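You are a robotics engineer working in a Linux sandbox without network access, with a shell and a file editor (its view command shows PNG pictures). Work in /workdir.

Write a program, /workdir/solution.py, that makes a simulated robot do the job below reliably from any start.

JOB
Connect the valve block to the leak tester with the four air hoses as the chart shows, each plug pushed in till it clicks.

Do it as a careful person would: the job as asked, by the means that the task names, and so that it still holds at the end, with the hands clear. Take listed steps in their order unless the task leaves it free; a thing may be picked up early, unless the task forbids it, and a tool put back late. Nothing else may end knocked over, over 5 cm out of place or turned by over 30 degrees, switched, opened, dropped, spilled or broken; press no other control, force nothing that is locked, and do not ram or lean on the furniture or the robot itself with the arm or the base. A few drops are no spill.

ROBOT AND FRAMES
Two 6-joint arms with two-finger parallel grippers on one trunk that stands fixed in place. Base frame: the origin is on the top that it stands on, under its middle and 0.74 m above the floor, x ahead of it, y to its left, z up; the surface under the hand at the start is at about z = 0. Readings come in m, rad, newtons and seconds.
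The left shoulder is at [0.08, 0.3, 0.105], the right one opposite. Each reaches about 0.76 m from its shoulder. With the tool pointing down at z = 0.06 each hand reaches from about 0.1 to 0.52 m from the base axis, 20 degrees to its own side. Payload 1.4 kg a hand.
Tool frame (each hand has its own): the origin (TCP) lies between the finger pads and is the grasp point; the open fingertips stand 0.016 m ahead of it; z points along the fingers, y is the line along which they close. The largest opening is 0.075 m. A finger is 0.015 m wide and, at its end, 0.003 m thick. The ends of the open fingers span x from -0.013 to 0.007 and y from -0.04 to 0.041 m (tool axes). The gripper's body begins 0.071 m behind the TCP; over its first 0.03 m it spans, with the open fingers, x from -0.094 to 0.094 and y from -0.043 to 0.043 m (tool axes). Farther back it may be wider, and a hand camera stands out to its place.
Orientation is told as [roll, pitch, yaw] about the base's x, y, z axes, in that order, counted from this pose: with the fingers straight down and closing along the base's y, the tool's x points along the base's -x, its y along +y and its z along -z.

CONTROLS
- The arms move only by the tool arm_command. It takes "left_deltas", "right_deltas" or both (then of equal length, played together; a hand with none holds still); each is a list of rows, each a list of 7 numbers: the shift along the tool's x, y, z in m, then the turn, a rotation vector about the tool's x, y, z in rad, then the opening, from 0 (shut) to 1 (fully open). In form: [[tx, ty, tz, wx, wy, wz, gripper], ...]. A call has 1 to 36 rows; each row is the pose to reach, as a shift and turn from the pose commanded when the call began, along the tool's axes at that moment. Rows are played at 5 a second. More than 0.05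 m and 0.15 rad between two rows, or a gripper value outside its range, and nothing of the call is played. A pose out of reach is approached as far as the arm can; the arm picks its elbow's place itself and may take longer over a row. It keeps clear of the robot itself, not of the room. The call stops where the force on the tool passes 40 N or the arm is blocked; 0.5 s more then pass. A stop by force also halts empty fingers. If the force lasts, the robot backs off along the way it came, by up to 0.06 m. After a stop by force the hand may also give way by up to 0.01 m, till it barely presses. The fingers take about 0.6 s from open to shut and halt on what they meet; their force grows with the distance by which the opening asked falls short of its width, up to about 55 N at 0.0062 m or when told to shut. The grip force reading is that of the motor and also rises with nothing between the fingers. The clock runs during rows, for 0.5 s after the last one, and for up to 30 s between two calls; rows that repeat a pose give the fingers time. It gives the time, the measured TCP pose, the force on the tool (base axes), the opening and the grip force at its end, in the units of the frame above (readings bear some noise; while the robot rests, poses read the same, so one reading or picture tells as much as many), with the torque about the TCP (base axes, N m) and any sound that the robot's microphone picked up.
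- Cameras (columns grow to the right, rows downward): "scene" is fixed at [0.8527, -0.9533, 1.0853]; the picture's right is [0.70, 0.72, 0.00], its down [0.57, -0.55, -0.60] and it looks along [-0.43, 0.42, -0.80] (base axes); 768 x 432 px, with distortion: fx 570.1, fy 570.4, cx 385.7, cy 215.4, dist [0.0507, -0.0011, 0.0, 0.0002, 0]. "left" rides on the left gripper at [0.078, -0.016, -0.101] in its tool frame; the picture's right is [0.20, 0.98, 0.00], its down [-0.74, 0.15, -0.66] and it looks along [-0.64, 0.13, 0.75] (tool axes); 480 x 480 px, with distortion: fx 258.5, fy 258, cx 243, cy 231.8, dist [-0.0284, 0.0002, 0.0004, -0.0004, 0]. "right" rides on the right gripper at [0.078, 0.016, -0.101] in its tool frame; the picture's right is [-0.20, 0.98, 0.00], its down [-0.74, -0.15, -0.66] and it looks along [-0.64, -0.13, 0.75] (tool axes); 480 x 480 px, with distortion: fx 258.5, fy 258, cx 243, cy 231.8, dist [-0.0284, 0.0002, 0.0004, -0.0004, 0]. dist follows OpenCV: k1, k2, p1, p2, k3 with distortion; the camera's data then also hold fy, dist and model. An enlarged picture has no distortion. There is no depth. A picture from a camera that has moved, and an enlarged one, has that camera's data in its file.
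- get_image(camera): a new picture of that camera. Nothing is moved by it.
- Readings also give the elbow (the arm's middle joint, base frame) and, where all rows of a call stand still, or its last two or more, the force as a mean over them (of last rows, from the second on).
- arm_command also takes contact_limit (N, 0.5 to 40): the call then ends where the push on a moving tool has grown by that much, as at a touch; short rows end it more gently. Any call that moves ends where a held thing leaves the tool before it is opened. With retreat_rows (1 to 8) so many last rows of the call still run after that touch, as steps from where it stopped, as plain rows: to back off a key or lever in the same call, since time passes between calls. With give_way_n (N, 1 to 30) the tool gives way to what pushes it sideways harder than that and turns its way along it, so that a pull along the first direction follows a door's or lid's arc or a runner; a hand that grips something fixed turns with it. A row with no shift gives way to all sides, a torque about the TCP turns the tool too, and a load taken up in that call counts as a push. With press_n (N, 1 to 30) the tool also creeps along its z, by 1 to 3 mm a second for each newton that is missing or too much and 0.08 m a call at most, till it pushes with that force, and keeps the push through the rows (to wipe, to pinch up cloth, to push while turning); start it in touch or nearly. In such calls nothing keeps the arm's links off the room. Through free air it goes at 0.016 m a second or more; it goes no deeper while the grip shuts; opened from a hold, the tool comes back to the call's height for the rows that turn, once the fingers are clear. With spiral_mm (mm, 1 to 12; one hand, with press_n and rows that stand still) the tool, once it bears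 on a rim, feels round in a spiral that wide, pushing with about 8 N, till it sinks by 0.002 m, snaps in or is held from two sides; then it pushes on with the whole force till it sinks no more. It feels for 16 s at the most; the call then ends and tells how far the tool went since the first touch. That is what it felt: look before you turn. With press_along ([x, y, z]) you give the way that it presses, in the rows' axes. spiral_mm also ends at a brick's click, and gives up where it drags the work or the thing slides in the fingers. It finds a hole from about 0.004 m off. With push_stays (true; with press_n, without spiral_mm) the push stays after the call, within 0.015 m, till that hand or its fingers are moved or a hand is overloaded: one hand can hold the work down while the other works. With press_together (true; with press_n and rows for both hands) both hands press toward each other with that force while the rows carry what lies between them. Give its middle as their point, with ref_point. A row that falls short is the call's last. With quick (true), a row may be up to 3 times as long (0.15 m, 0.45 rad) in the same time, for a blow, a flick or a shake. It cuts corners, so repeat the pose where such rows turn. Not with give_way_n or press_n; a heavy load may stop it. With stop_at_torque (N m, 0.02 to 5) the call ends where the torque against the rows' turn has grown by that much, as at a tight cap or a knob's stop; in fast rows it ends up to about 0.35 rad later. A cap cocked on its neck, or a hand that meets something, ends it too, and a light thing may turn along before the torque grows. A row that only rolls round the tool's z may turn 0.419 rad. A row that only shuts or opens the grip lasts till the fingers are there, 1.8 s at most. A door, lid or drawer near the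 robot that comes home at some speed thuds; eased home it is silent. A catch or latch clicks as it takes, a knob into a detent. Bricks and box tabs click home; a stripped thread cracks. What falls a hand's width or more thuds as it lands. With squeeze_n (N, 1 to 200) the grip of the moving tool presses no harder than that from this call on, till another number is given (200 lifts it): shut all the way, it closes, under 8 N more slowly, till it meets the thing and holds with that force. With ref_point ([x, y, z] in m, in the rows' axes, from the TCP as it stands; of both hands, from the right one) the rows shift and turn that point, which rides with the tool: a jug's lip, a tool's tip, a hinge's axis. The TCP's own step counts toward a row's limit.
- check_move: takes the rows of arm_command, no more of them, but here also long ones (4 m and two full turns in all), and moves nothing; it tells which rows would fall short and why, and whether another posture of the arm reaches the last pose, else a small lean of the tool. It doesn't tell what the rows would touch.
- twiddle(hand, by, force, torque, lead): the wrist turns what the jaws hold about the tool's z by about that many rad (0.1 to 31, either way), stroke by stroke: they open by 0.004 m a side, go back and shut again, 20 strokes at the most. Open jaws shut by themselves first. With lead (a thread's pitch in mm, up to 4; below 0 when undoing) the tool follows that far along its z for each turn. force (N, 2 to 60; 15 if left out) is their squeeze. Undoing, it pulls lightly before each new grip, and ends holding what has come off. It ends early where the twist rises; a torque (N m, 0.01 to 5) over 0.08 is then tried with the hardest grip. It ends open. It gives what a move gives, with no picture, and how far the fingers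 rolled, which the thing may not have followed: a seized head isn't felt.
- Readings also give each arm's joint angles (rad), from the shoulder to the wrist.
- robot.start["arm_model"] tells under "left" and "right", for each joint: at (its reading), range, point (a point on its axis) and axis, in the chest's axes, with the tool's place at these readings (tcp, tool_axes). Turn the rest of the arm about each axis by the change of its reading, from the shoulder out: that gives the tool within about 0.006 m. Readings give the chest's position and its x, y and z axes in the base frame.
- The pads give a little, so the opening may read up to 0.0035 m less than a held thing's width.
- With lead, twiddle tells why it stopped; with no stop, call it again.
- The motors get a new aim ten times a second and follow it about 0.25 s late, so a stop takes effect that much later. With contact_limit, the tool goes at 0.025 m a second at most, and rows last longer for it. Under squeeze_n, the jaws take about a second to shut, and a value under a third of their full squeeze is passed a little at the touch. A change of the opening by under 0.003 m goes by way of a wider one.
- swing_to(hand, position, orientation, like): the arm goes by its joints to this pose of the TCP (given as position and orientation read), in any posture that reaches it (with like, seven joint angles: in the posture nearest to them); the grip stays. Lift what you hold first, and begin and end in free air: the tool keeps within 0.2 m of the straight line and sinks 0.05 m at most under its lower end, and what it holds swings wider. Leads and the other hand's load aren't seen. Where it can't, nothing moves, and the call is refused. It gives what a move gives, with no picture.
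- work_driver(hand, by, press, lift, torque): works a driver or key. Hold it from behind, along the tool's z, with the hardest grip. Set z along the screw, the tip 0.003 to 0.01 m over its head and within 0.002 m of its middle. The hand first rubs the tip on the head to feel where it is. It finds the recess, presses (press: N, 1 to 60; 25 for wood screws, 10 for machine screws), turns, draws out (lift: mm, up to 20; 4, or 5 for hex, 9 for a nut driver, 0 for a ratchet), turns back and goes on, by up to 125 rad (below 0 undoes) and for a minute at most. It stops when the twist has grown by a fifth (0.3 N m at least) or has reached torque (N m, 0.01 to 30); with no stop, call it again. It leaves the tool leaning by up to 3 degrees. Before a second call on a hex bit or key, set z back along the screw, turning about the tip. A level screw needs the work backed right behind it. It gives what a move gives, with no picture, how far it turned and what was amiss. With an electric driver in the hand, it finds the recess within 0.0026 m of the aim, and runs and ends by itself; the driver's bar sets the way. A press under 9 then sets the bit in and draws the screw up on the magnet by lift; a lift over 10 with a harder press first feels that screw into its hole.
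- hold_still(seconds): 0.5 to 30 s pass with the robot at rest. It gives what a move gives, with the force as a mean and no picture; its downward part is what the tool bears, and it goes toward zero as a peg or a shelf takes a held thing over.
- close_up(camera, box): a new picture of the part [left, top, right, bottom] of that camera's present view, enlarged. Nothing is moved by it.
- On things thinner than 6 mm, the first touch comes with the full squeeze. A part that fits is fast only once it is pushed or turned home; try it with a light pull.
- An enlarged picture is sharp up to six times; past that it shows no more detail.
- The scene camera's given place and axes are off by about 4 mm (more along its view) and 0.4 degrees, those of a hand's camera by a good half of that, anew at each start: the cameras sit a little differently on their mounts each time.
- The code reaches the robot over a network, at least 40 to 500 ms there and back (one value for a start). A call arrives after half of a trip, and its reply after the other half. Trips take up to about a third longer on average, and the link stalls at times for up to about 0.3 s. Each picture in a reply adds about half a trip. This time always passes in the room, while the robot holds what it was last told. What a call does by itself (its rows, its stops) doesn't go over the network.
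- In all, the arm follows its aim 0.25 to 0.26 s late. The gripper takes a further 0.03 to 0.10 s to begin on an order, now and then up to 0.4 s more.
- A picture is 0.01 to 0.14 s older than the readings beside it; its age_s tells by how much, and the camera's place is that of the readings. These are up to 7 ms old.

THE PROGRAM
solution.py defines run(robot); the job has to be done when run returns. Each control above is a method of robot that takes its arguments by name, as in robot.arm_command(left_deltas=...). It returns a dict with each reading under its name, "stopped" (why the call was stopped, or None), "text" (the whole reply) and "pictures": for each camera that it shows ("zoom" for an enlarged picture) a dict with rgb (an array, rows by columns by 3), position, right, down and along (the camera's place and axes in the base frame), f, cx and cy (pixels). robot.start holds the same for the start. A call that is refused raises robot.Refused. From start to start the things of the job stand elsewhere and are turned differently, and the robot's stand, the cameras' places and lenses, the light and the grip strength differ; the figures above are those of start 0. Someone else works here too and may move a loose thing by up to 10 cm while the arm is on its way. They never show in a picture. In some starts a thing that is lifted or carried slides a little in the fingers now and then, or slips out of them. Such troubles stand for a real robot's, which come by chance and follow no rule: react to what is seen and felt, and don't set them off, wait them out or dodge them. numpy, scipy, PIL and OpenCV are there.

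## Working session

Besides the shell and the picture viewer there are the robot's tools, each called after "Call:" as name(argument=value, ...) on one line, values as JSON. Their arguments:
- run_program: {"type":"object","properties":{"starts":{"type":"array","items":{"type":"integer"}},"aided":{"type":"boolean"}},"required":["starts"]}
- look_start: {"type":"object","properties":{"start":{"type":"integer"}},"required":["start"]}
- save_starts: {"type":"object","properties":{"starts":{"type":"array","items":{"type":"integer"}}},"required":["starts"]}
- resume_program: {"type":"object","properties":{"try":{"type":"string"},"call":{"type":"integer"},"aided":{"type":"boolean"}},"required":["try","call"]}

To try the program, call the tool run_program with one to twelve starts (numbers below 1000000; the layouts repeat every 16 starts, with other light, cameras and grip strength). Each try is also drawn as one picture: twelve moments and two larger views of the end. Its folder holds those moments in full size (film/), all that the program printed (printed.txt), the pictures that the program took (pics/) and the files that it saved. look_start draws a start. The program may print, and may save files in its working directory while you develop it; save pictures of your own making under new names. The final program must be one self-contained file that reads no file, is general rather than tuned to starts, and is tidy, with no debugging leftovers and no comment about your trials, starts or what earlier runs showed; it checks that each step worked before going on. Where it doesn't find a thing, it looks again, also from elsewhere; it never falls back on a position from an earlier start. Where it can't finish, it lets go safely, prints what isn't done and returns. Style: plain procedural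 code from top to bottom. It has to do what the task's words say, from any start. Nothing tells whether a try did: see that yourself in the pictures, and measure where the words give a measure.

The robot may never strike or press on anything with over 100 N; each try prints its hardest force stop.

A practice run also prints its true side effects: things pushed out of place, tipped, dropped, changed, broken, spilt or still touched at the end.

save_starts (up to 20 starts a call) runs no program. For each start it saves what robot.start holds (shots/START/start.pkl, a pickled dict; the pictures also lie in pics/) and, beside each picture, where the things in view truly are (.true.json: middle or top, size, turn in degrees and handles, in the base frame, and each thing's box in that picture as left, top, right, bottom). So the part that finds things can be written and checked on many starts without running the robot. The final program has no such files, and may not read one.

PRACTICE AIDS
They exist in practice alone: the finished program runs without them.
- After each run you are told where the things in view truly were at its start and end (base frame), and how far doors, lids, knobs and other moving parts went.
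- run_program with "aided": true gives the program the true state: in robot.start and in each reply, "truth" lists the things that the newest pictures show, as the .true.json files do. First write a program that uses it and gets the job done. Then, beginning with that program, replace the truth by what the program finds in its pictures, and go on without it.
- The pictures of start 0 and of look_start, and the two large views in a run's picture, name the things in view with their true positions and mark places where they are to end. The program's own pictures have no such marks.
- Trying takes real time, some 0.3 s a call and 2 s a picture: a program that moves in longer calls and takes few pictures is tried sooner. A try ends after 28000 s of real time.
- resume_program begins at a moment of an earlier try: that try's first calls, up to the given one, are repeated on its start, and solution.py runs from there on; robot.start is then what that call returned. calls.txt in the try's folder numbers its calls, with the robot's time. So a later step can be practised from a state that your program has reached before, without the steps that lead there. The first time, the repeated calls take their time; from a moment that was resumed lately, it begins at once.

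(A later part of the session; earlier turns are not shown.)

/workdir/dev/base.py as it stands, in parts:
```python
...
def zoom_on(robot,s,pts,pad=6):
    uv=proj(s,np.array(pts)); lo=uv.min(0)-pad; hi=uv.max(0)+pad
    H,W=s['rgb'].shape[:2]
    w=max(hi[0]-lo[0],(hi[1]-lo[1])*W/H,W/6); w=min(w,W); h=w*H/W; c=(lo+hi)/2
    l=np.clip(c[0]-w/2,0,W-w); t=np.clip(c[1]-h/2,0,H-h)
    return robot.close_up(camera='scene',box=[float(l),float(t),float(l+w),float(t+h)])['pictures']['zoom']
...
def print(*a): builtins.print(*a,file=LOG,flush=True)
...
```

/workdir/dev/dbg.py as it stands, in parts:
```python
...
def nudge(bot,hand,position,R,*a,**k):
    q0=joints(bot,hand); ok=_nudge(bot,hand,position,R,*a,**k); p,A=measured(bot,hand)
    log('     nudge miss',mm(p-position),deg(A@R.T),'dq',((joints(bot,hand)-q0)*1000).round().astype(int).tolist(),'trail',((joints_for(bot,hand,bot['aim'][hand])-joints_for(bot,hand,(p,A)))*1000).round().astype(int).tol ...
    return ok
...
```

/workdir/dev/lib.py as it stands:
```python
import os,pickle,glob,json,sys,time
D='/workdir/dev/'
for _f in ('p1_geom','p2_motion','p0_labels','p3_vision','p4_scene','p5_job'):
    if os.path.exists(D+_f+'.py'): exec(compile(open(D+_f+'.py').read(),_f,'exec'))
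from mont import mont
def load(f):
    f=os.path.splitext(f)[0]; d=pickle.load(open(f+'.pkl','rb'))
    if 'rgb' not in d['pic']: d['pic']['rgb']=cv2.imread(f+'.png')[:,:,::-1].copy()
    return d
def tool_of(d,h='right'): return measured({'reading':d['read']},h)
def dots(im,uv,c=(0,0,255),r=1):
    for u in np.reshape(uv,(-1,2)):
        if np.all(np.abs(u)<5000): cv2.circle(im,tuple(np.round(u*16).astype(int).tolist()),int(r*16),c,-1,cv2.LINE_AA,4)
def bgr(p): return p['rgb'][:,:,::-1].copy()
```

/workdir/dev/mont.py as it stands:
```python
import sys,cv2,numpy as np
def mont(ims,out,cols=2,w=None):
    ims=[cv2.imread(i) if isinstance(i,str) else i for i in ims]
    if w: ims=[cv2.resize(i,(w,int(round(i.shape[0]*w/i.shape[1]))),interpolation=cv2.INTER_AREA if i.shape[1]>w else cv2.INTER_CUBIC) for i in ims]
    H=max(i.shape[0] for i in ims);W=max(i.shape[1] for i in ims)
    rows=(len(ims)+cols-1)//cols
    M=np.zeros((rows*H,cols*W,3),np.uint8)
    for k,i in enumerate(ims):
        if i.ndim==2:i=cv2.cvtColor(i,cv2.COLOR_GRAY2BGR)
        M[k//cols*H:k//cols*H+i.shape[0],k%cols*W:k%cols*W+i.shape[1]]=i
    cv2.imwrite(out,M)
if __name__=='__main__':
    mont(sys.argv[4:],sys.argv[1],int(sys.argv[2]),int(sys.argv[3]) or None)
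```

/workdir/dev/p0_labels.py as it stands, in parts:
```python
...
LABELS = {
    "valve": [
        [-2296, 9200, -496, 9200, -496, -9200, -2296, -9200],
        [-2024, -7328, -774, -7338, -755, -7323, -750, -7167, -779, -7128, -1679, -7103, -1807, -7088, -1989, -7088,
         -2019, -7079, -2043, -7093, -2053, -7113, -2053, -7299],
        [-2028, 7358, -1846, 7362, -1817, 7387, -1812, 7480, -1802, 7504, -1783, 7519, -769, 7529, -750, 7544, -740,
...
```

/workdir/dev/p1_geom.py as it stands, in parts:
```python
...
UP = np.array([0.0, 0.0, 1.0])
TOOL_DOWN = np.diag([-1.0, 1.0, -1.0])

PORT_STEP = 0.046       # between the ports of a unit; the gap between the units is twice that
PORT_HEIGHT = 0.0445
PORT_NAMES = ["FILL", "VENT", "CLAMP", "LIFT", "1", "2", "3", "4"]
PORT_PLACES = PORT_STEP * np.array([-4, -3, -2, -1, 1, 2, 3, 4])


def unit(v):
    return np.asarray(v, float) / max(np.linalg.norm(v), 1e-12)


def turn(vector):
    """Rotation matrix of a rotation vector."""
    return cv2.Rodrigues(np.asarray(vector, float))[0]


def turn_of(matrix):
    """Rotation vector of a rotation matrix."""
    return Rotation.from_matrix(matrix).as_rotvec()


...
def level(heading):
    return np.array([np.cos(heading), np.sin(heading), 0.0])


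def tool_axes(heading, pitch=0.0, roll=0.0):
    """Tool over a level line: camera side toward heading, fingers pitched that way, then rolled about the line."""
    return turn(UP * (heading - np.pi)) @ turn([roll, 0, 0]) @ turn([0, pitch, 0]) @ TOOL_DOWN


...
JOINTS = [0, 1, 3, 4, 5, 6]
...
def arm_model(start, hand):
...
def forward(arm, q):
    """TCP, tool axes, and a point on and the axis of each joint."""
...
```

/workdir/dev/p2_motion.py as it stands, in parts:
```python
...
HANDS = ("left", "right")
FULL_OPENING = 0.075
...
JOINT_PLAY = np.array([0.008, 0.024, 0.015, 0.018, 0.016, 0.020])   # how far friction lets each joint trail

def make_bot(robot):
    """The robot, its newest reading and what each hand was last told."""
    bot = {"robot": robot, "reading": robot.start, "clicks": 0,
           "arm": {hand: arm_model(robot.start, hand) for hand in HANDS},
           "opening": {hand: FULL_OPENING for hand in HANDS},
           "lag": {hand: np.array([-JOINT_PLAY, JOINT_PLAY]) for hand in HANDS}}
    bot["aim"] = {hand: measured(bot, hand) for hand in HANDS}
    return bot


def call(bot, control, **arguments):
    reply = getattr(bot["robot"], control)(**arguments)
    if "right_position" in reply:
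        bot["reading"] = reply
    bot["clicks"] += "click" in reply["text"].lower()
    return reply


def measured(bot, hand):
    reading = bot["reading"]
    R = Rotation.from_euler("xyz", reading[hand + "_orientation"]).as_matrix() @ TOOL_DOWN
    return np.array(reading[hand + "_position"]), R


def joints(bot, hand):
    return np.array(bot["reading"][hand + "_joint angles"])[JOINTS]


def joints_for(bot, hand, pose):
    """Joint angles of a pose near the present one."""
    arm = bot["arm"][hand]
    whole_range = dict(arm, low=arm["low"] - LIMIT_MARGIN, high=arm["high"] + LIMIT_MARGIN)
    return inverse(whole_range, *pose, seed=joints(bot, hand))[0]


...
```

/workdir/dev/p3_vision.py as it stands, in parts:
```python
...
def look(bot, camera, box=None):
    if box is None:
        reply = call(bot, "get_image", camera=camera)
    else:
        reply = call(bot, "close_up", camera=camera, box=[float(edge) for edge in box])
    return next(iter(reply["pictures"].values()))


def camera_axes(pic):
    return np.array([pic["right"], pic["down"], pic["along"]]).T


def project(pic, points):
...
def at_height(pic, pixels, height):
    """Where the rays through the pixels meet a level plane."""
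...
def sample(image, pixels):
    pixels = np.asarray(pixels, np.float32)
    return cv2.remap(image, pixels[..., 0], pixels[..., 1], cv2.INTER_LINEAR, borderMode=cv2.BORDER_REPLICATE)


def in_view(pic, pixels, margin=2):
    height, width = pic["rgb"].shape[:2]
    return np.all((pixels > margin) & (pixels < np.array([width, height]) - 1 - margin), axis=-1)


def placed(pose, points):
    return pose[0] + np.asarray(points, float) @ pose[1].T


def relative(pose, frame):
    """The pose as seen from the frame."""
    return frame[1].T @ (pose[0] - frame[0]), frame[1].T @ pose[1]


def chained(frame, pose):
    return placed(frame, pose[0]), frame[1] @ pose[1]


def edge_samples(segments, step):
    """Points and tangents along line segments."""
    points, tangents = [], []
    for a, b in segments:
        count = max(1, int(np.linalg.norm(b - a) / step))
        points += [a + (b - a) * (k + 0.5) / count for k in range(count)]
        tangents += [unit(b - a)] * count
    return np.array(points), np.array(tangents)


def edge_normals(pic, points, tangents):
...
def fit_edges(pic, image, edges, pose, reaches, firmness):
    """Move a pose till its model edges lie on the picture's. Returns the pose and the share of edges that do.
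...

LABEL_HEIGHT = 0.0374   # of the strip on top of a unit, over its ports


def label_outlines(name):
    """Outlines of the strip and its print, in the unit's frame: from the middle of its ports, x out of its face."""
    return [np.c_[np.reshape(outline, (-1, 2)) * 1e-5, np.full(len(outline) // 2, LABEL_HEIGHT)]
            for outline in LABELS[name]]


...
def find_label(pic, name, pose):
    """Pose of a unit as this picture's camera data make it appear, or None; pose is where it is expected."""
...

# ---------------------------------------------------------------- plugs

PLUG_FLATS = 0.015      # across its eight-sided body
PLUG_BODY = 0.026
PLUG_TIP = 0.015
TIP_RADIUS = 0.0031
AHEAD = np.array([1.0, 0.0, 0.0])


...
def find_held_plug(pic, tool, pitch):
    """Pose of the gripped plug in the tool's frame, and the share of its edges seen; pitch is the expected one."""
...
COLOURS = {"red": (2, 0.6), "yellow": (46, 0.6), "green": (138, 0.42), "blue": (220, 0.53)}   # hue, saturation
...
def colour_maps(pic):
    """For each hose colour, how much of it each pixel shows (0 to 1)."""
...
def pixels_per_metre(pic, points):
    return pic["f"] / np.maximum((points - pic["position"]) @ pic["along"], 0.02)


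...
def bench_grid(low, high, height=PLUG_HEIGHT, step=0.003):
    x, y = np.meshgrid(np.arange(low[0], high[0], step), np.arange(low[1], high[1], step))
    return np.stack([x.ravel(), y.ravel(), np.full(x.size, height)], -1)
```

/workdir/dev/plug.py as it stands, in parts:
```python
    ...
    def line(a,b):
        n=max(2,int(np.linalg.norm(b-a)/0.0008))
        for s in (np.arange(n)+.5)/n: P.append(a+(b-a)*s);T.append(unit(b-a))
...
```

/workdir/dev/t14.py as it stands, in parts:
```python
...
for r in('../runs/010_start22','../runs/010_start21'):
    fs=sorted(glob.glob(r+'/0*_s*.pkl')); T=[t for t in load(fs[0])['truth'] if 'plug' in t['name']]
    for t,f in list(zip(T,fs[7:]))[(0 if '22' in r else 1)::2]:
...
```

```bash
cd /workdir; grep -v ' pic .*[^]]$' runs/011_start0/log.txt | tail -n +8 | grep -v nudge | cut -c1-210
```

```text
  #8 t=12.8 (11s) arm_c r n=16 [369.5, -482.0, 45.6] F [3.4, -2.2, 0.3] op 0.0141 
held [10.6, -1.2, 13.8] [-0.9, -4.5, -0.6] 0.6610169491525424
face [43.9, 1.6, -10.1] tip [28.9, 2.0, -10.3] axis [-57.3   1.8  -0.6] unit [309.6, -418.7, 44.5] [-0.5, 2.4, 3.8] [([0.37, -0.484, 0.039], 90)]
  #11 t=16.2 (3s) arm_c r n=3 [354.1, -482.4, 53.5] F [2.7, -1.1, -0.6] op 0.0141 
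face [26.8, -0.9, -3.1] tip [11.8, -0.9, -2.8] axis [-57.3   0.2   1.2] unit [310.2, -416.8, 44.6] [-0.3, 1.4, 4.3] [([0.349, -0.484, 0.043], 92)]
  #13 t=17.5 (3s) arm_c r n=2 [348.0, -480.9, 57.4] F [3.2, -0.9, 0.3] op 0.0141 
face [21.7, 1.7, 1.1] tip [6.7, 1.7, 1.0] axis [-57.3  -0.1  -0.5] unit [310.0, -417.3, 44.0] [-0.2, 1.5, 3.9] [([0.344, -0.481, 0.047], 91)]
  #15 t=18.8 (3s) arm_c r n=2 [344.6, -482.6, 55.0] F [4.1, 0.0, -0.1] op 0.0141 
face [18.7, 0.5, -1.6] tip [3.7, 0.4, -1.6] axis [-57.3  -0.2  -0.1] unit [309.4, -417.7, 44.2] [-0.4, 1.7, 3.9] [([0.341, -0.483, 0.045], 91)]
  #17 t=20.1 (2s) arm_c r n=2 [341.9, -481.7, 56.2] F [0.5, 0.2, -1.9] op 0.0141 
face [16.7, 0.7, -0.6] tip [1.7, 0.6, -0.5] axis [-57.3  -0.2   0.3] unit [308.7, -416.8, 44.7] [-0.3, 1.9, 3.7] [([0.339, -0.482, 0.045], 91)]
  #19 t=21.5 (2s) arm_c r n=3 [341.0, -483.8, 56.0] F [3.6, -1.1, 0.2] op 0.0141 
face [15.5, -0.8, -0.5] tip [0.5, -0.8, -0.5] axis [-57.3  -0.1  -0.1] unit [308.9, -417.5, 44.1] [-0.4, 1.8, 3.8] [([0.338, -0.484, 0.046], 91)]
  #21 t=23.1 (3s) arm_c r n=4 [338.8, -483.8, 55.8] F [4.9, -0.3, -0.9] op 0.0141 
face [14.2, -1.1, -1.0] tip [-0.8, -1.1, -1.4] axis [-57.3  -0.1  -1.5] unit [308.4, -417.1, 44.2] [-0.4, 2.0, 3.8] [([0.336, -0.484, 0.045], 90)]
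  #23 t=25.0 (2s) arm_c r n=5 [337.0, -483.4, 56.1] F [6.7, 0.1, -0.4] op 0.0141 
face [13.2, -1.1, -0.8] tip [-1.8, -1.1, -1.4] axis [-57.3  -0.4  -2.1] unit [307.7, -416.8, 44.3] [-0.3, 2.2, 3.8] [([0.335, -0.484, 0.045], 89)]
  #25 t=26.2 (2s) arm_c r n=2 [335.3, -483.3, 55.8] F [4.0, 0.7, -3.5] op 0.0141 
F 4
face [12.2, -1.7, -0.9] tip [-2.8, -1.7, -1.4] axis [-57.3  -0.2  -2. ] unit [306.9, -415.9, 44.3] [-0.1, 2.4, 3.7] [([0.334, -0.484, 0.045], 89)]
  #27 t=27.4 (2s) arm_c r n=2 [330.7, -482.8, 55.5] F [7.5, -0.1, -2.0] op 0.0141 
F 8
face [8.1, -1.4, -1.2] tip [-6.8, -1.4, -1.6] axis [-57.3   0.   -1.4] unit [306.3, -415.2, 44.6] [0.0, 2.6, 3.7] [([0.331, -0.484, 0.045], 90)]
  #29 t=28.6 (2s) arm_c r n=2 [328.7, -482.6, 55.4] F [11.3, -0.2, -1.8] op 0.0141 
F 12
face [7.2, -1.3, -1.3] tip [-7.8, -1.3, -1.6] axis [-57.3   0.2  -1.2] unit [305.2, -415.0, 44.7] [0.1, 2.8, 3.6] [([0.329, -0.484, 0.045], 90)]
  #31 t=29.9 (2s) arm_c r n=2 [323.9, -482.8, 55.3] F [15.3, 1.9, -1.5] op 0.0141 ['heard: snap']
F 16
face [2.7, -1.4, -1.4] tip [-12.3, -1.3, -1.5] axis [-57.3   0.4  -0.4] unit [304.7, -414.6, 44.8] [0.2, 2.9, 3.6] [([0.325, -0.484, 0.045], 91)]
  #33 t=31.1 (1s) arm_c r n=2 [323.4, -483.1, 55.3] F [17.9, 2.7, 2.7] op 0.0141 
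F 20
face [2.7, -1.5, -1.4] tip [-12.3, -1.4, -1.5] axis [-57.3   0.3  -0.3] unit [304.3, -414.9, 44.8] [0.1, 2.9, 3.5] [([0.325, -0.484, 0.045], 91)]
  #35 t=32.7 (2s) arm_c r n=4 [327.4, -483.8, 55.2] F [0.5, -0.4, 0.8] op 0.014 
face [2.8, -1.7, -1.1] tip [-12.2, -1.6, -1.2] axis [-57.3   0.4  -0.4] unit [308.0, -415.5, 43.8] [-0.1, 2.1, 3.8] [([0.325, -0.484, 0.045], 91)]
  #37 t=34.1 (1s) arm_c r n=3 [331.0, -482.5, 54.3] F [-5.0, 1.1, 1.4] op 0.014 
pull
face [2.6, -1.1, -1.2] tip [-12.4, -1.0, -1.3] axis [-57.3   0.4  -0.4] unit [311.6, -415.0, 42.8] [-0.2, 1.4, 4.1] [([0.325, -0.484, 0.045], 91)]
  #39 t=35.5 (2s) arm_c r n=3 [327.6, -483.7, 55.1] F [4.2, -0.1, 2.6] op 0.014 
face [2.9, -1.3, -1.3] tip [-12.1, -1.2, -1.4] axis [-57.3   0.5  -0.4] unit [308.2, -415.8, 43.9] [-0.2, 2.0, 3.7] [([0.325, -0.484, 0.045], 91)]
  #41 t=36.7 (2s) arm_c r n=1 [327.5, -483.7, 55.1] F [1.1, -1.2, 0.4] op 0.026 
  #43 t=39.3 (2s) arm_c r n=9 [420.3, -251.5, 89.9] F [-4.7, -0.7, -2.8] op 0.026 
[{'name': 'blue hose plug', 'centre': [0.325, -0.484, 0.045], 'size': [0.015, 0.015, 0.048], 'yaw': -126.0, 'tilt': 91, 'foot_top_z': [0.037, 0.053]}, {'name': 'blue hose plug', 'centre': [0.464, 0.042, 0.008],
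```

```bash
cd /workdir/dev
cat > t16.py <<'E'
from lib import *
for r in('009_start0','011_start0'):
    z=load('../runs/%s/003_rz'%r); f=load('../runs/%s/004_r'%r); pz,pf=z['pic'],f['pic']
    print({k:v for k,v in pf.items() if k!='rgb'}); print({k:v for k,v in pz.items() if k!='rgb'}); print(tool_of(z)[0],tool_of(f)[0])
    tz,tf=tool_of(z),tool_of(f)
    x,y=np.meshgrid(np.arange(-0.015,0.012,0.0001),np.arange(-0.012,0.012,0.0001)); G=np.stack([x,y,0*x+0.008],-1)
    a=cv2.GaussianBlur(sample(pz['rgb'],project(pz,placed(tz,G))).astype(np.float32).mean(2),(0,0),4); b=cv2.GaussianBlur(sample(pf['rgb'],project(pf,placed(tf,G))).astype(np.float32).mean(2),(0,0),2)
    print(cv2.findTransformECC(a,b,np.eye(2,3,dtype=np.float32),cv2.MOTION_TRANSLATION))
E
python3 t16.py
```

```text
{'position': array([ 0.2996, -0.4182,  0.1569]), 'right': array([ 0.1819,  0.9831, -0.0177]), 'down': array([ 0.7968, -0.1368,  0.5886]), 'along': array([ 0.5762, -0.1211, -0.8083]), 'f': 258.5, 'cx': 243.0, 'cy': 231.8, 'fy': 258.0, 'dist': array([-0.0284,  0.0002,  0.0004, -0.0004,  0.    ]), 'model': 'radial', 'age_s': 0.027}
{'position': array([ 0.2983, -0.4179,  0.1572]), 'right': array([ 0.1791,  0.9837, -0.0151]), 'down': array([ 0.8056, -0.1379,  0.5762]), 'along': array([ 0.5647, -0.1154, -0.8172]), 'f': 1232.2, 'cx': 206.1, 'cy': 440.7, 'age_s': 0.036}
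[ 0.3649 -0.4311  0.0486] [ 0.3649 -0.4311  0.0486]
(0.9772523099426066, array([[  1.      ,   0.      , -33.25964 ],
       [  0.      ,   1.      , -13.998432]], dtype=float32))
{'position': array([ 0.3036, -0.4709,  0.1557]), 'right': array([ 0.1805,  0.9835, -0.007 ]), 'down': array([ 0.7947, -0.1416,  0.5902]), 'along': array([ 0.5795, -0.112 , -0.8073]), 'f': 258.5, 'cx': 243.0, 'cy': 231.8, 'fy': 258.0, 'dist': array([-0.0284,  0.0002,  0.0004, -0.0004,  0.    ]), 'model': 'radial', 'age_s': 0.047}
{'position': array([ 0.3027, -0.4706,  0.1544]), 'right': array([ 0.1797,  0.9838, -0.0013]), 'down': array([ 0.8051, -0.1462,  0.5748]), 'along': array([ 0.5653, -0.1043, -0.8183]), 'f': 1233.4, 'cx': 206.3, 'cy': 392.9, 'age_s': 0.039}
[ 0.3695 -0.482   0.0456] [ 0.3695 -0.482   0.0456]
(0.9780432247887011, array([[  1.      ,   0.      , -41.390015],
       [  0.      ,   1.      , -18.041042]], dtype=float32))
```

```bash
cd /workdir/dev
cat > t17.py <<'E'
from lib import *
st=pickle.load(open('../shots/0/start.pkl','rb')); cam=lambda p:(p['position'],Rotation.from_matrix(camera_axes(p)).as_matrix())
mount=relative(measured({'reading':st},'right'),cam(st['pictures']['right']))
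U=(np.array([0.3148,-0.415,0.045]),np.eye(3))
for r in('009_start0','011_start0'):
    p=load('../runs/%s/003_rz'%r)['pic']; held,s=find_held_plug(p,chained(cam(p),mount),-0.07); print((held[0]*1000).round(1),np.degrees(turn_of(held[1])).round(1),s); f=U; E=[]
    for n in range(4,20):
        d=load('../runs/%s/%03d_r'%(r,n)); f=find_label(d['pic'],'valve',f) or f
        plug=chained(U,relative(chained(chained(cam(d['pic']),mount),held),f)); t=[t for t in d['truth'] if t['name']=='blue hose plug' and t['centre'][1]<-.3][0]
        E.append(np.r_[(placed(plug,[-0.009,0,0])-t['centre'])*1000,np.degrees(plug[1][2,0])-t['tilt']+90])
    print(np.mean(E,0).round(2),np.std(E,0).round(2),((plug[0]-U[0]+[0,0.069,0])*1000).round(1))
E
python3 t17.py
```

```text
[11.2 -0.3 13.7] [-0.7 -3.1 -0.1] 0.6949152542372882
[-0.39 -0.24 -1.26 -0.38] [0.23 0.31 0.35 0.37] [15.4 45.4 -8. ]
[11.9 -0.5 14.2] [-1.3 -4.  -0.7] 0.6610169491525424
[ 0.08 -0.33 -1.83 -0.75] [0.25 0.21 0.3  0.3 ] [ 1.3 -0.5 -2. ]
```

```bash
cd /workdir/dev; sed -i 's/^PLUG_FLATS = 0.015  .*/PLUG_FLATS = 0.01475    # across its eight-sided body, between the middles of the bevels/; s/^PLUG_BODY = 0.026/PLUG_BODY = 0.0256/; s/^LABEL_HEIGHT = 0.0374/LABEL_HEIGHT = 0.037/' p3_vision.py; sed -i 's/^PORT_HEIGHT = 0.0445/PORT_HEIGHT = 0.045/' p1_geom.py; python3 t17.py
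cat > t18.py <<'E'
from lib import *
def moved(p,x):
    q=dict(p);q['position']=p['position']+x[:3];R=turn(x[3:])
    for k in('right','down','along'):q[k]=R@p[k]
    return q
cal=pickle.load(open('cal.pkl','rb')); ims=[]
for r in cal:
    d=load(r+'/002_sz'); p=moved(d['pic'],cal[r]); M=colour_maps(p); pts=[]
    for c,m in M.items():
        m=cv2.morphologyEx((m>0.5).astype(np.uint8),cv2.MORPH_CLOSE,np.ones((5,5)))
        cs=cv2.findContours(m,cv2.RETR_EXTERNAL,cv2.CHAIN_APPROX_NONE)[0]; pts.append(max(cs,key=cv2.contourArea))
    hull=cv2.convexHull(np.vstack(pts)); q=cv2.approxPolyDP(hull,0.04*cv2.arcLength(hull,True),True)[:,0].astype(np.float32)
    mid=q.mean(0); q=q[np.argsort(np.arctan2(*(q-mid).T[::-1]))]
    top=pts[3].reshape(-1,2).mean(0); k=np.argmin([np.linalg.norm((q[i]+q[(i+1)%4])/2-top) for i in range(4)]); q=np.roll(q,-k,0)
    H=cv2.getPerspectiveTransform(q,np.float32([[200,150],[400,150],[400,350],[200,350]]))
    im=cv2.warpPerspective(bgr(p),H,(600,450)); dots(im,np.mgrid[0:600:50,0:450:50].reshape(2,-1).T,(255,0,255),1.5); ims.append(im)
    print([t for t in d['truth'] if 'chart' in t['name']])
    for z0,z1 in((0.04,0.18),(0.045,0.175)): 
        P=np.vstack([at_height(p,q[:2],z1),at_height(p,q[2:],z0)]); print(P.round(3).tolist(),np.linalg.norm(P-np.roll(P,-1,0),axis=1).round(4))
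mont(ims,'../view/a.png',3)
E
python3 t18.py
```

```text
[12.2 -0.  11.8] [-0.8 -3.1 -0.1] 0.6949152542372882
[-1.41  0.05  0.17 -0.36] [0.26 0.31 0.34 0.37] [14.4 45.7 -6.6]
[13.  -0.2 12.3] [-1.1 -3.9 -0.7] 0.7457627118644068
[-0.85 -0.04 -0.34 -0.71] [0.24 0.21 0.29 0.31] [ 0.3 -0.2 -0.5]
[]
[[0.065, -0.811, 0.18], [0.109, -0.638, 0.18], [0.194, -0.656, 0.04], [0.148, -0.827, 0.04]] [0.1787 0.1645 0.1778 0.1635]
[[0.056, -0.819, 0.175], [0.101, -0.645, 0.175], [0.201, -0.65, 0.045], [0.156, -0.821, 0.045]] [0.1796 0.1643 0.177  0.1635]
[{'name': 'hose chart', 'centre': [0.041, -0.696, 0.133], 'size': [0.42, 0.193, 0.265], 'yaw': 96.0, 'tilt': 0, 'foot_top_z': [0.0, 0.265]}]
[[0.035, -0.782, 0.18], [0.018, -0.602, 0.18], [0.045, -0.571, 0.04], [0.119, -0.774, 0.04]] [0.1804 0.146  0.2154 0.1636]
[[0.03, -0.78, 0.175], [0.012, -0.599, 0.175], [0.049, -0.575, 0.045], [0.123, -0.776, 0.045]] [0.1817 0.1372 0.2142 0.1598]
[]
[[0.157, -0.84, 0.18], [0.172, -0.659, 0.18], [0.21, -0.627, 0.04], [0.241, -0.847, 0.04]] [0.1812 0.1487 0.2221 0.1636]
[[0.153, -0.836, 0.175], [0.168, -0.654, 0.175], [0.213, -0.632, 0.045], [0.243, -0.85, 0.045]] [0.1828 0.1392 0.2206 0.1591]
```

View /workdir/view/a.png

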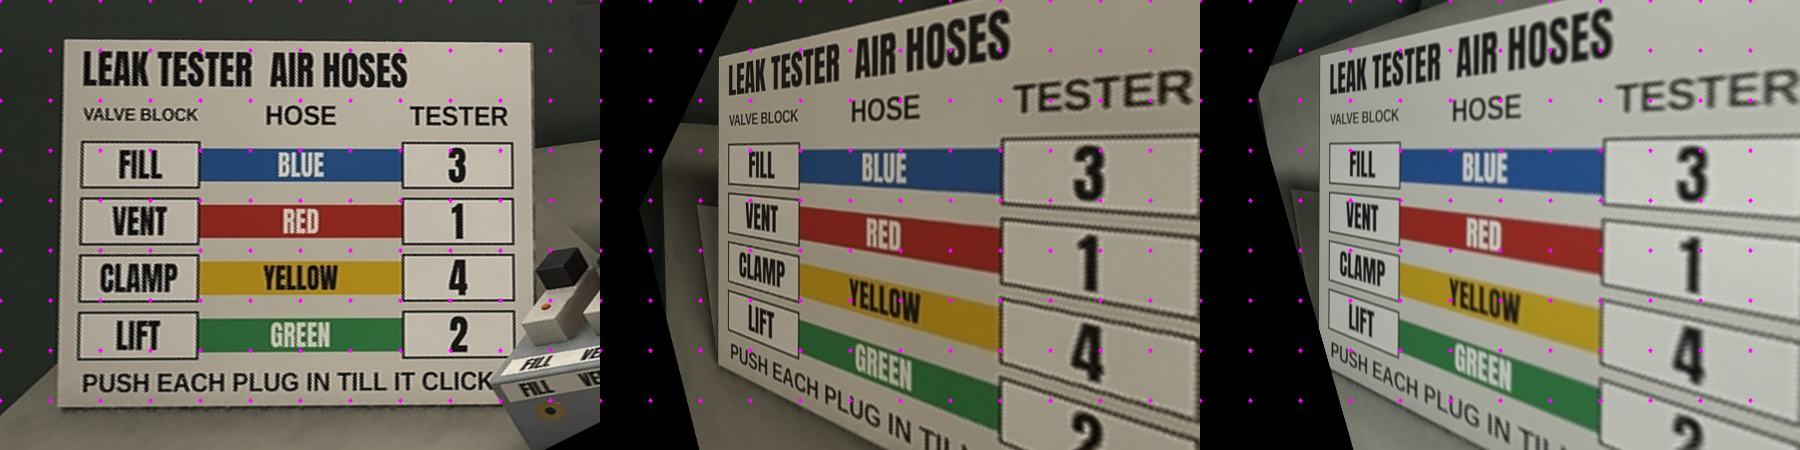

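```bash
cd /workdir/dev; python3 - <<'E'
s=open('p3_vision.py').read()
a=s.index('def label_outlines'); b=s.index('# ---------------------------------------------------------------- plugs')
s=s[:a]+'''def label_outlines(name, shift=0.0):
    """Outlines of the strip and its print, in the unit's frame: from the middle of its ports, x out of its face."""
    return [np.c_[np.reshape(outline, (-1, 2)) * 1e-5 + [0, shift], np.full(len(outline) // 2, LABEL_HEIGHT)]
            for outline in LABELS[name]]


def outline_edges(outlines, step):
    return edge_samples([pair for outline in outlines for pair in zip(outline, np.roll(outline, -1, 0))], step)


def draw_outlines(outlines, cell, x_range, y_range):
    """A strip as it reads, in cells of that size: rows along the unit's x, columns along its y."""
    corner = np.array([y_range[0], x_range[0]])
    size = np.round(np.array([x_range[1] - x_range[0], y_range[1] - y_range[0]]) / cell).astype(int)
    fine = np.zeros(size * 4, np.uint8)
    cv2.fillPoly(fine, [np.round(((outline[:, 1::-1] - corner) * 4 / cell - 0.5) * 16).astype(np.int32)
                        for outline in outlines], 255, shift=4)
    return cv2.resize(fine, None, fx=0.25, fy=0.25, interpolation=cv2.INTER_AREA).astype(np.float32)


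def search_label(pic, outlines, pose, y_range, cell, spread, yaws, rises):
    """Rough poses near pose, best first, at which that stretch of the label matches the picture."""
    grey = pic["rgb"].astype(np.float32).mean(2)
    x_range = (-0.023 - 6 * cell, -0.005 + 6 * cell)
    template = cv2.GaussianBlur(draw_outlines(outlines, cell, x_range, y_range), (0, 0), 1.5)
    y, x = np.meshgrid(np.arange(y_range[0] - spread, y_range[1] + spread, cell) + cell / 2,
                       np.arange(x_range[0] - spread, x_range[1] + spread, cell) + cell / 2)
    grid = np.stack([x, y, np.full_like(x, LABEL_HEIGHT)], -1)
    pivot = np.array([np.mean(x_range), np.mean(y_range), LABEL_HEIGHT])
    matches = []
    for rise, yaw in itertools.product(rises, yaws):
        axes = pose[1] @ turn(UP * yaw)
        origin = placed(pose, pivot) - axes @ pivot + UP * rise
        view = cv2.GaussianBlur(sample(grey, project(pic, placed((origin, axes), grid))), (0, 0), 1.5)
        scores = cv2.matchTemplate(view, template, cv2.TM_CCOEFF_NORMED)
        for _ in range(2):
            _, score, _, (column, row) = cv2.minMaxLoc(scores)
            matches.append((score, (origin + axes @ [row * cell - spread, column * cell - spread, 0], axes)))
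            cv2.circle(scores, (column, row), int(0.015 / cell), -1, -1)
    return [match[1] for match in sorted(matches, key=lambda match: -match[0])]


def fit_label(pic, outlines, pose):
    sharp = cv2.GaussianBlur(pic["rgb"].astype(np.float32).mean(2), (0, 0), 0.7)
    return fit_edges(pic, sharp, outline_edges(outlines, 0.0006), pose, (8, 6, 4, 3, 2, 2), (20, 20, 20))


def find_label(pic, name, pose):
    """Pose of a unit as a hand camera's data make it appear, or None; pose is where it is expected."""
    outlines = label_outlines(name)
    found, share = fit_label(pic, outlines, pose)
    if share < 0.8:
        centre = np.clip((pose[1].T @ (pic["position"] - pose[0]))[1] - 0.015, -0.07, 0.07)
        stretch = (max(-0.1, centre - 0.06), min(0.1, centre + 0.06))
        guesses = search_label(pic, outlines, pose, stretch, 0.0005, 0.04,
                               np.arange(-0.15, 0.16, 0.05), np.arange(-0.018, 0.02, 0.006))
        found, share = max((fit_label(pic, outlines, guess) for guess in guesses[:3]), key=lambda fit: fit[1])
    return found if share > 0.65 else None


'''+s[b:]
s=s.replace('''def camera_axes(pic):
    return np.array([pic["right"], pic["down"], pic["along"]]).T
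''','''def zoom_on(bot, camera, pic, points):
    """An enlarged picture of that part of pic which shows the points."""
    pixels, size = project(pic, points), np.array(pic["rgb"].shape[1::-1])
    span = np.clip(np.ptp(pixels, axis=0), size / 6, size)
    low = np.clip((pixels.min(0) + pixels.max(0) - span) / 2, 0, size - span)
    return look(bot, camera, [*low, *(low + span)])


def box_corners(low, high):
    return np.array(list(itertools.product(*zip(low, high))))
''')
s=s.replace('''        reply = call(bot, "close_up", camera=camera, box=[float(edge) for edge in box])
    return next(iter(reply["pictures"].values()))
''','''        reply = call(bot, "close_up", camera=camera, box=[float(edge) for edge in box])
    pic = next(iter(reply["pictures"].values()))
    if camera in HANDS:
        bot["pose"][camera] = chained(camera_pose(pic), bot["mount"][camera])
    return pic
''')
a=s.index('def placed(pose'); b=s.index('def edge_samples'); s=s[:a]+s[b:]
s=s.replace('AHEAD = np.array([1.0, 0.0, 0.0])\n','')
open('p3_vision.py','w').write(s)

g=open('p1_geom.py').read()
g=g.replace('''TOOL_DOWN =''','''AHEAD = np.array([1.0, 0.0, 0.0])
TOOL_DOWN =''',1)
g=g.replace('''def tool_axes(''','''def placed(pose, points):
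    """Points given in a pose's frame. A pose is a pair: origin and axes."""
    return pose[0] + np.asarray(points, float) @ pose[1].T


def chained(frame, pose):
    return placed(frame, pose[0]), frame[1] @ pose[1]


def relative(pose, frame):
    """The pose as seen from the frame."""
    return frame[1].T @ (pose[0] - frame[0]), frame[1].T @ pose[1]


def camera_axes(pic):
    return np.array([pic["right"], pic["down"], pic["along"]]).T


def camera_pose(pic):
    return np.array(pic["position"]), Rotation.from_matrix(camera_axes(pic)).as_matrix()


def tool_axes(''')
g=g.replace('''PORT_NAMES = ["FILL", "VENT", "CLAMP", "LIFT", "1", "2", "3", "4"]
PORT_PLACES = PORT_STEP * np.array([-4, -3, -2, -1, 1, 2, 3, 4])
''','''PORTS = {"valve": ["FILL", "VENT", "CLAMP", "LIFT"], "tester": ["1", "2", "3", "4"]}
UNIT_PLACES = {"valve": -2.5 * PORT_STEP, "tester": 2.5 * PORT_STEP}
''').replace("PORT_STEP = 0.046       # between the ports of a unit; the gap between the units is twice that","PORT_STEP = 0.046       # between the ports of a unit; from one unit to the other it is twice that")
open('p1_geom.py','w').write(g)

m=open('p2_motion.py').read()
a=m.index('def make_bot'); b=m.index('def joints_for')
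m=m[:a]+'''def make_bot(robot):
    """The robot, its newest reading and what each hand was last told."""
    start = robot.start
    poses = {hand: read_pose(start, hand) for hand in HANDS}
    return {"robot": robot, "reading": start, "clicks": 0, "pose": poses, "aim": dict(poses), "boxes": [],
            "arm": {hand: arm_model(start, hand) for hand in HANDS},
            "mount": {hand: relative(poses[hand], camera_pose(start["pictures"][hand])) for hand in HANDS},
            "opening": {hand: FULL_OPENING for hand in HANDS},
            "lag": {hand: np.array([-JOINT_PLAY, JOINT_PLAY]) for hand in HANDS}}


def read_pose(reading, hand):
    R = Rotation.from_euler("xyz", reading[hand + "_orientation"]).as_matrix() @ TOOL_DOWN
    return np.array(reading[hand + "_position"]), R


def call(bot, control, **arguments):
    reply = getattr(bot["robot"], control)(**arguments)
    if "right_position" in reply:
        bot["reading"], bot["pose"] = reply, {hand: read_pose(reply, hand) for hand in HANDS}
    heard = [line for line in reply["text"].splitlines() if line.startswith("heard")]
    bot["clicks"] += any("snap" in line or "click" in line for line in heard)
    return reply


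def joints(bot, hand):
    return np.array(bot["reading"][hand + "_joint angles"])[JOINTS]


'''+m[b:]
m=m.replace('measured(bot, hand)','bot["pose"][hand]')
open('p2_motion.py','w').write(m)
for f in('dbg.py',):
    t=open(f).read().replace("measured(bot,hand)","bot['pose'][hand]"); open(f,'w').write(t)
t=open('lib.py').read().replace("measured({'reading':d['read']},h)","read_pose(d['read'],h)"); open('lib.py','w').write(t)
E
cat > p4_scene.py <<'E'
# ---------------------------------------------------------------- the units and the chart

BENCH = (-0.25, -1.05), (0.7, 0.6)
CHART_HEIGHT = 0.115    # of the middle of its coloured bars
CHART_LEAN = 0.52
CHART_ROWS = 0.0463 * np.array([-1.5, -0.5, 0.5, 1.5])
BAR_SIZE = (0.179, 0.027)
CHART_CELLS = {"valve": (-0.143, 0.023), "tester": (0.142, 0.029)}      # place across the chart, height of the print


def find_row(bot, camera):
    """Pose of the middle of the row of ports, as this camera's data make it appear, or None."""
    outlines = [outline for name, place in UNIT_PLACES.items() for outline in label_outlines(name, place)]
    pic = look(bot, camera)
    centre = (np.array([0.35, -0.2, PORT_HEIGHT]), np.eye(3))
    best = (None, 0.6)
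    tried = []
    for guess in search_label(pic, outlines, centre, (-0.23, 0.23), 0.002, 0.4, np.arange(-0.6, 0.61, 0.04), [0]):
        if len(tried) == 4 or best[1] > 0.8:
            break
        if all(np.linalg.norm(guess[0] - place) > 0.04 for place in tried):
            tried.append(guess[0])
            zoom = zoom_on(bot, camera, pic, placed(guess, box_corners((-0.06, -0.24, 0.037), (0.03, 0.24, 0.037))))
            closer = search_label(zoom, outlines, guess, (-0.215, 0.215), 0.0006, 0.04,
                                  np.arange(-0.045, 0.046, 0.015), np.arange(-0.018, 0.02, 0.009))
            best = max([best] + [fit_label(zoom, outlines, pose) for pose in closer[:3]], key=lambda fit: fit[1])
    return best[0]


def levelled(pic, row):
    """The turn about the camera that brings the apparent row to its true height, and the row's pose after it."""
    ray = row[0] - pic["position"]
    tilt = unit(np.cross(ray, UP)) * (PORT_HEIGHT - row[0][2]) / np.linalg.norm(ray[:2])
    heading = np.arctan2(-row[1][0, 1], row[1][1, 1])
    return turn(tilt), (pic["position"] + turn(tilt) @ ray, turn(UP * heading))


def turned_camera(pic, spin):
    return dict(pic, **{axis: spin @ pic[axis] for axis in ("right", "down", "along")})


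def chart_axes(heading):
    """Across the chart, down it and into it, for a chart that faces that way."""
    across = level(heading + np.pi / 2)
    down = level(heading) * np.sin(CHART_LEAN) - UP * np.cos(CHART_LEAN)
    return np.array([across, down, np.cross(across, down)]).T


def search_chart(pic):
    """The pose at which the picture best shows four bars of the hoses' colours."""
    colours = np.dstack(list(colour_maps(pic).values()))
    places = bench_grid(*BENCH, CHART_HEIGHT, 0.008)
    pixels = project(pic, places)
    near = cv2.dilate(colours, np.ones((3, 3)), iterations=int(0.05 * np.median(pixels_per_metre(pic, places))) + 8)
    parts = [sample(near, pixels[None, k:k + 30000])[0] for k in range(0, len(pixels), 30000)]
    places = places[in_view(pic, pixels) & (np.vstack(parts).min(1) > 0.4)][:30000]
    spots = np.array([[across, down + off, 0] for down in CHART_ROWS for across, off in
                      ((-0.08, 0.008), (-0.05, -0.008), (0.05, 0.008), (0.08, -0.008), (-0.1, 0), (0.1, 0))])
    best = (1.2, None)
    for heading in np.radians(np.arange(0, 360, 8)) if len(places) else []:
        axes = chart_axes(heading)
        shown = sample(colours, project(pic, places[:, None] + spots @ axes.T)).reshape(-1, 4, 6, 4)
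        bars = shown[:, :, :4].mean(2) - shown[:, :, 4:].mean(2)
        score = np.minimum(bars.max(1).sum(1), bars.max(2).sum(1)) * ((places - pic["position"]) @ axes[:, 2] > 0)
        if score.max() > best[0]:
            best = (score.max(), (places[score.argmax()], axes))
    return best[1]


def match_print(pic, chart, name, row):
    """How well each port name of a unit matches the print in that row of the chart."""
    across, height = CHART_CELLS[name]
    cell, scores = 0.0008, []
    u, v = np.meshgrid(np.arange(-0.047, 0.047, cell) + across, np.arange(-0.018, 0.018, cell) + row)
    pixels = project(pic, placed(chart, np.stack([u, v, 0 * u], -1)))
    view = sample(pic["rgb"].astype(np.float32).mean(2), pixels)
    view[~in_view(pic, pixels)] = np.percentile(view, 75)
    strip, *letters = label_outlines(name)
    for place in PORT_STEP * np.array([-1.5, -0.5, 0.5, 1.5]):
        word = [outline for outline in letters if abs(outline[:, 1].mean() - place) < PORT_STEP / 2]
        low, high = np.vstack(word).min(0), np.vstack(word).max(0)
        size = cell * (high[0] - low[0]) / height
        half = 0.004 if name == "valve" else 0.008
        image = draw_outlines([strip + [0.004, 0.01, 0] * np.sign(strip - strip.mean(0))] + word, size,
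                              (low[0] - size, high[0] + size), (low[1] - half, high[1] + half))
        widths = [min(view.shape[1], int(image.shape[1] * stretch)) for stretch in (0.85, 0.92, 1, 1.08)]
        templates = [cv2.GaussianBlur(cv2.resize(image, (width, len(image))), (0, 0), 0.8) for width in widths]
        scores.append(max(cv2.matchTemplate(view, template, cv2.TM_CCOEFF_NORMED).max() for template in templates))
    return scores


def best_order(scores):
    """For each row its column, no column twice; None if another order fits nearly as well."""
    totals = sorted((sum(row[k] for row, k in zip(scores, order)), order)
                    for order in itertools.permutations(range(4)))
    return totals[-1][1] if totals[-1][0] > 2.2 and totals[-1][0] - totals[-2][0] > 0.15 else None


def read_chart(bot, camera, spin):
    """The chart's pose and, for each colour, its port on each unit; either may be None."""
    pic = turned_camera(look(bot, camera), spin)
    chart = search_chart(pic)
    if chart is None:
        return None, None
    zoom = zoom_on(bot, camera, pic, placed(chart, box_corners((-0.21, -0.11, 0), (0.21, 0.11, 0))))
    zoom = turned_camera(zoom, spin)
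    colours = np.dstack(list(colour_maps(zoom).values()))
    bar = np.array([[-1, -1], [1, -1], [1, 1], [-1, 1]]) * BAR_SIZE / 2
    edges = outline_edges([np.c_[bar + [0, row], np.zeros(4)] for row in CHART_ROWS], 0.002)
    fitted, share = fit_edges(zoom, colours.max(2), edges, chart, (14, 10, 6, 4, 4), (20, 20, 20))
    if share < 0.5:
        return chart, None
    spots = [[[across, row, 0] for across in (-0.07, -0.05, 0.05, 0.07)] for row in CHART_ROWS]
    orders = [best_order(sample(colours, project(zoom, placed(fitted, spots))).mean(1))]
    orders += [best_order([match_print(zoom, fitted, name, row) for row in CHART_ROWS]) for name in PORTS]
    if None in orders:
        return chart, None
    return chart, {list(COLOURS)[colour]: {"valve": valve, "tester": tester} for colour, valve, tester in zip(*orders)}


E
cat >> lib.py <<'E'
def fake_zoom(pic,box):
    w,h=pic['rgb'].shape[1::-1]; s=min(w/(box[2]-box[0]),h/(box[3]-box[1]),6); c=np.array([box[0]+box[2],box[1]+box[3]])/2
    z={k:pic[k] for k in('position','right','down','along')}; z['f']=pic['f']*s; z['cx']=w/2-(c[0]-pic['cx'])*s; z['cy']=h/2-(c[1]-pic['cy'])*s
    u,v=np.meshgrid(np.arange(w),np.arange(h)); rays=np.stack([(u-z['cx'])/z['f'],(v-z['cy'])/z['f'],0*u+1.],-1)@camera_axes(pic).T+pic['position']
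    return z,rays
def replay(full,zooms):
    def look(bot,camera,box=None):
        if box is None: return full
        z,rays=fake_zoom(full,box); z['rgb']=sample(full['rgb'],project(full,rays))
        for p in sorted(zooms,key=lambda p:p['f']):
            uv=project(p,rays); m=in_view(p,uv); z['rgb'][m]=sample(p['rgb'],uv)[m]
        return z
    globals()['look']=look
E
cat > t19.py <<'E'
import lib
from lib import *
_bo=lib.best_order
def bo(s):
    t=sorted(sum(r[k] for r,k in zip(s,o)) for o in itertools.permutations(range(4))); print('   %.2f/%.2f'%(t[-1],t[-1]-t[-2]),end=''); return _bo(s)
lib.best_order=bo
sets=[]
for r in sorted(glob.glob('../runs/01[02]_start*')):
    fs=sorted(glob.glob(r+'/0*_s*.pkl'))
    if fs: sets.append((r,load(fs[0])['pic'],[load(f)['pic'] for f in fs[1:7]]))
for i in (0,2,3,5):
    o=pickle.load(open(f'../runs/004_start{i}/out.pkl','rb')); sets.append((i,pickle.load(open(f'../shots/{i}/start.pkl','rb'))['pictures']['scene'],[o[k] for k in('chart','both','valve','tester')]))
for i in (1,4,6,7,8,9,10,11,12,13,14,15): sets.append((i,pickle.load(open(f'../shots/{i}/start.pkl','rb'))['pictures']['scene'],[]))
for r,full,zooms in sets:
    replay(full,zooms); t=time.time(); row=find_row(None,'scene'); t1=time.time()
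    if row is None: print(r,'no row'); spin=np.eye(3)
    else: spin,lv=levelled(full,row); print(r,row[0].round(3),np.degrees(turn_of(row[1])).round(1),lv[0].round(3),end='')
    c,w=read_chart(None,'scene',spin); print(' ',c and (c[0].round(2),np.degrees(np.arctan2(c[1][1,0],c[1][0,0])).round()),w and ''.join('%s%d%d '%(k[0],v['valve'],v['tester']+1) for k,v in w.items()),'%.1fs %.1fs'%(t1-t,time.time()-t1))
E
python3 t19.py
```

```text
../runs/010_start21 [ 0.323 -0.313  0.035] [-0.2 -0.2  0.4] [ 0.318 -0.316  0.045]   4.00/2.00   3.86/0.53   3.92/0.36  (array([ 0.13, -0.75,  0.12]), np.float64(74.0)) b03 r11 y24 g32  6.5s 1.9s
../runs/010_start22 [ 0.311 -0.306  0.043] [-0.3 -0.2  0.2] [ 0.31  -0.304  0.045]   4.00/2.00   3.87/0.52   3.94/0.35  (array([ 0.07, -0.7 ,  0.12]), np.float64(98.0)) b03 r11 y24 g32  5.7s 1.8s
../runs/010_start25 [ 0.316 -0.303  0.046] [-0.2 -0.1  0.1] [ 0.316 -0.304  0.045]   4.00/2.00   3.86/0.54   3.96/0.35  (array([ 0.21, -0.76,  0.12]), np.float64(82.0)) b03 r11 y24 g32  5.4s 1.7s
0 [ 0.324 -0.31   0.061] [-0.1 -0.5  0.3] [ 0.337 -0.325  0.045]   4.00/2.00   3.90/0.55   3.94/0.36  (array([ 0.13, -0.77,  0.12]), np.float64(82.0)) b03 r11 y24 g32  5.1s 1.8s
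2 [ 0.318 -0.288  0.042] [ 0.3 -0.5 -0.2] [ 0.316 -0.286  0.045]   3.83/1.85   3.85/0.52   3.81/0.32  (array([ 0.03, -0.7 ,  0.12]), np.float64(90.0)) b03 r11 y24 g32  5.4s 1.7s
3 [ 0.315 -0.298  0.048] [ 0.1  0.3 -0. ] [ 0.316 -0.299  0.045]   3.99/1.99   3.85/0.53   3.94/0.35  (array([ 0.09, -0.67,  0.12]), np.float64(98.0)) b03 r11 y24 g32  5.4s 1.8s
5 [ 0.315 -0.29   0.045] [ 0.4 -0.5  0.2] [ 0.315 -0.29   0.045]   4.00/2.00   3.91/0.51   3.94/0.36  (array([ 0.14, -0.72,  0.12]), np.float64(74.0)) b03 r11 y24 g32  7.0s 1.8s
1 no row
   3.40/1.62   3.83/0.54   2.60/0.01  (array([ 0.01, -0.67,  0.12]), np.float64(82.0)) None 10.4s 1.7s
4 no row
   3.43/1.50   3.71/0.46   2.03/0.04  (array([ 0.12, -0.74,  0.12]), np.float64(90.0)) None 10.0s 1.4s
6 no row
   4.00/2.00   3.84/0.52   3.90/0.27  (array([ 0.07, -0.69,  0.12]), np.float64(98.0)) b03 r11 y24 g32  9.8s 1.5s
7 no row
   4.00/2.00   3.84/0.52   3.33/0.16  (array([ 0.08, -0.71,  0.12]), np.float64(90.0)) b03 r11 y24 g32  8.0s 1.0s
8 no row
   3.78/1.83   3.85/0.51   3.13/0.25  (array([ 0.01, -0.64,  0.12]), np.float64(82.0)) b03 r11 y24 g32  8.1s 1.1s
9 no row
   4.00/2.00   3.86/0.50   3.93/0.31  (array([ 0.21, -0.75,  0.12]), np.float64(82.0)) b03 r11 y24 g32  5.8s 1.5s
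10 no row
   2.26/1.00   3.81/0.48   1.34/0.01  (array([ 0.04, -0.67,  0.12]), np.float64(98.0)) None 7.6s 1.1s
11 no row
   4.00/2.00   3.69/0.45   3.84/0.24  (array([ 0.01, -0.71,  0.12]), np.float64(74.0)) b03 r11 y24 g32  8.8s 1.5s
12 [ 0.322 -0.298  0.053] [-0.2  3.4 -0.5] [ 0.328 -0.309  0.045]  None None 9.3s 0.3s
13 no row
   2.70/1.19   3.51/0.43   1.30/0.01  (array([ 0.16, -0.68,  0.12]), np.float64(106.0)) None 9.7s 1.4s
14 no row
   2.85/1.18   3.51/0.42   1.34/0.00  (array([ 0.02, -0.71,  0.12]), np.float64(106.0)) None 9.2s 1.7s
15 no row
   3.50/1.51   3.82/0.50   1.34/0.00  (array([ 0.04, -0.7 ,  0.12]), np.float64(74.0)) None 9.8s 1.6s
```

```bash
cd /workdir/dev
python3 - <<'E'
from lib import *
np.set_printoptions(suppress=True,precision=4)
for i,h in((0,'left'),(5,'right')):
    s=pickle.load(open(f'../shots/{i}/start.pkl','rb')); arm=arm_model(s,h)
    p,R,P,A=forward(arm,np.array([0,0,0,0,np.pi/2,0.])); print(h,p,R.round(3).tolist()); print(np.c_[P,A])
print([pickle.load(open(f'../shots/{i}/start.pkl','rb'))['chest position'] for i in range(0,16,3)])
E
```

```text
left [0.0639 0.3    0.8545] [[1.0, -0.0, -0.0], [0.0, 1.0, -0.0], [0.0, 0.0, 1.0]]
[[ 0.06    0.3     0.0642  0.      0.     -1.    ]
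 [ 0.08    0.3     0.1051 -0.      1.      0.    ]
 [ 0.08    0.2999  0.3691 -0.      1.     -0.    ]
 [ 0.0199  0.2999  0.6141 -0.      1.      0.    ]
 [-0.0196  0.3     0.6881 -1.     -0.     -0.0001]
 [ 0.02    0.3     0.7235  0.0001  0.0001 -1.    ]]
right [ 0.0638 -0.3002  0.8544] [[1.0, -0.0, 0.0], [0.0, 1.0, 0.0], [-0.0, -0.0, 1.0]]
[[ 0.0599 -0.3002  0.0641  0.      0.      1.    ]
 [ 0.0799 -0.3002  0.105   0.      1.      0.    ]
 [ 0.0799 -0.3002  0.369   0.      1.      0.    ]
 [ 0.0198 -0.3002  0.614   0.      1.      0.    ]
 [-0.0197 -0.3002  0.6881  1.     -0.      0.    ]
 [ 0.0199 -0.3002  0.7233  0.      0.0001  1.    ]]
[[-0.0, -0.0, 0.1051], [-0.0002, -0.0, 0.1049], [-0.0002, -0.0, 0.1051], [0.0001, -0.0, 0.105], [-0.0001, -0.0, 0.1049], [-0.0001, -0.0001, 0.105]]
```

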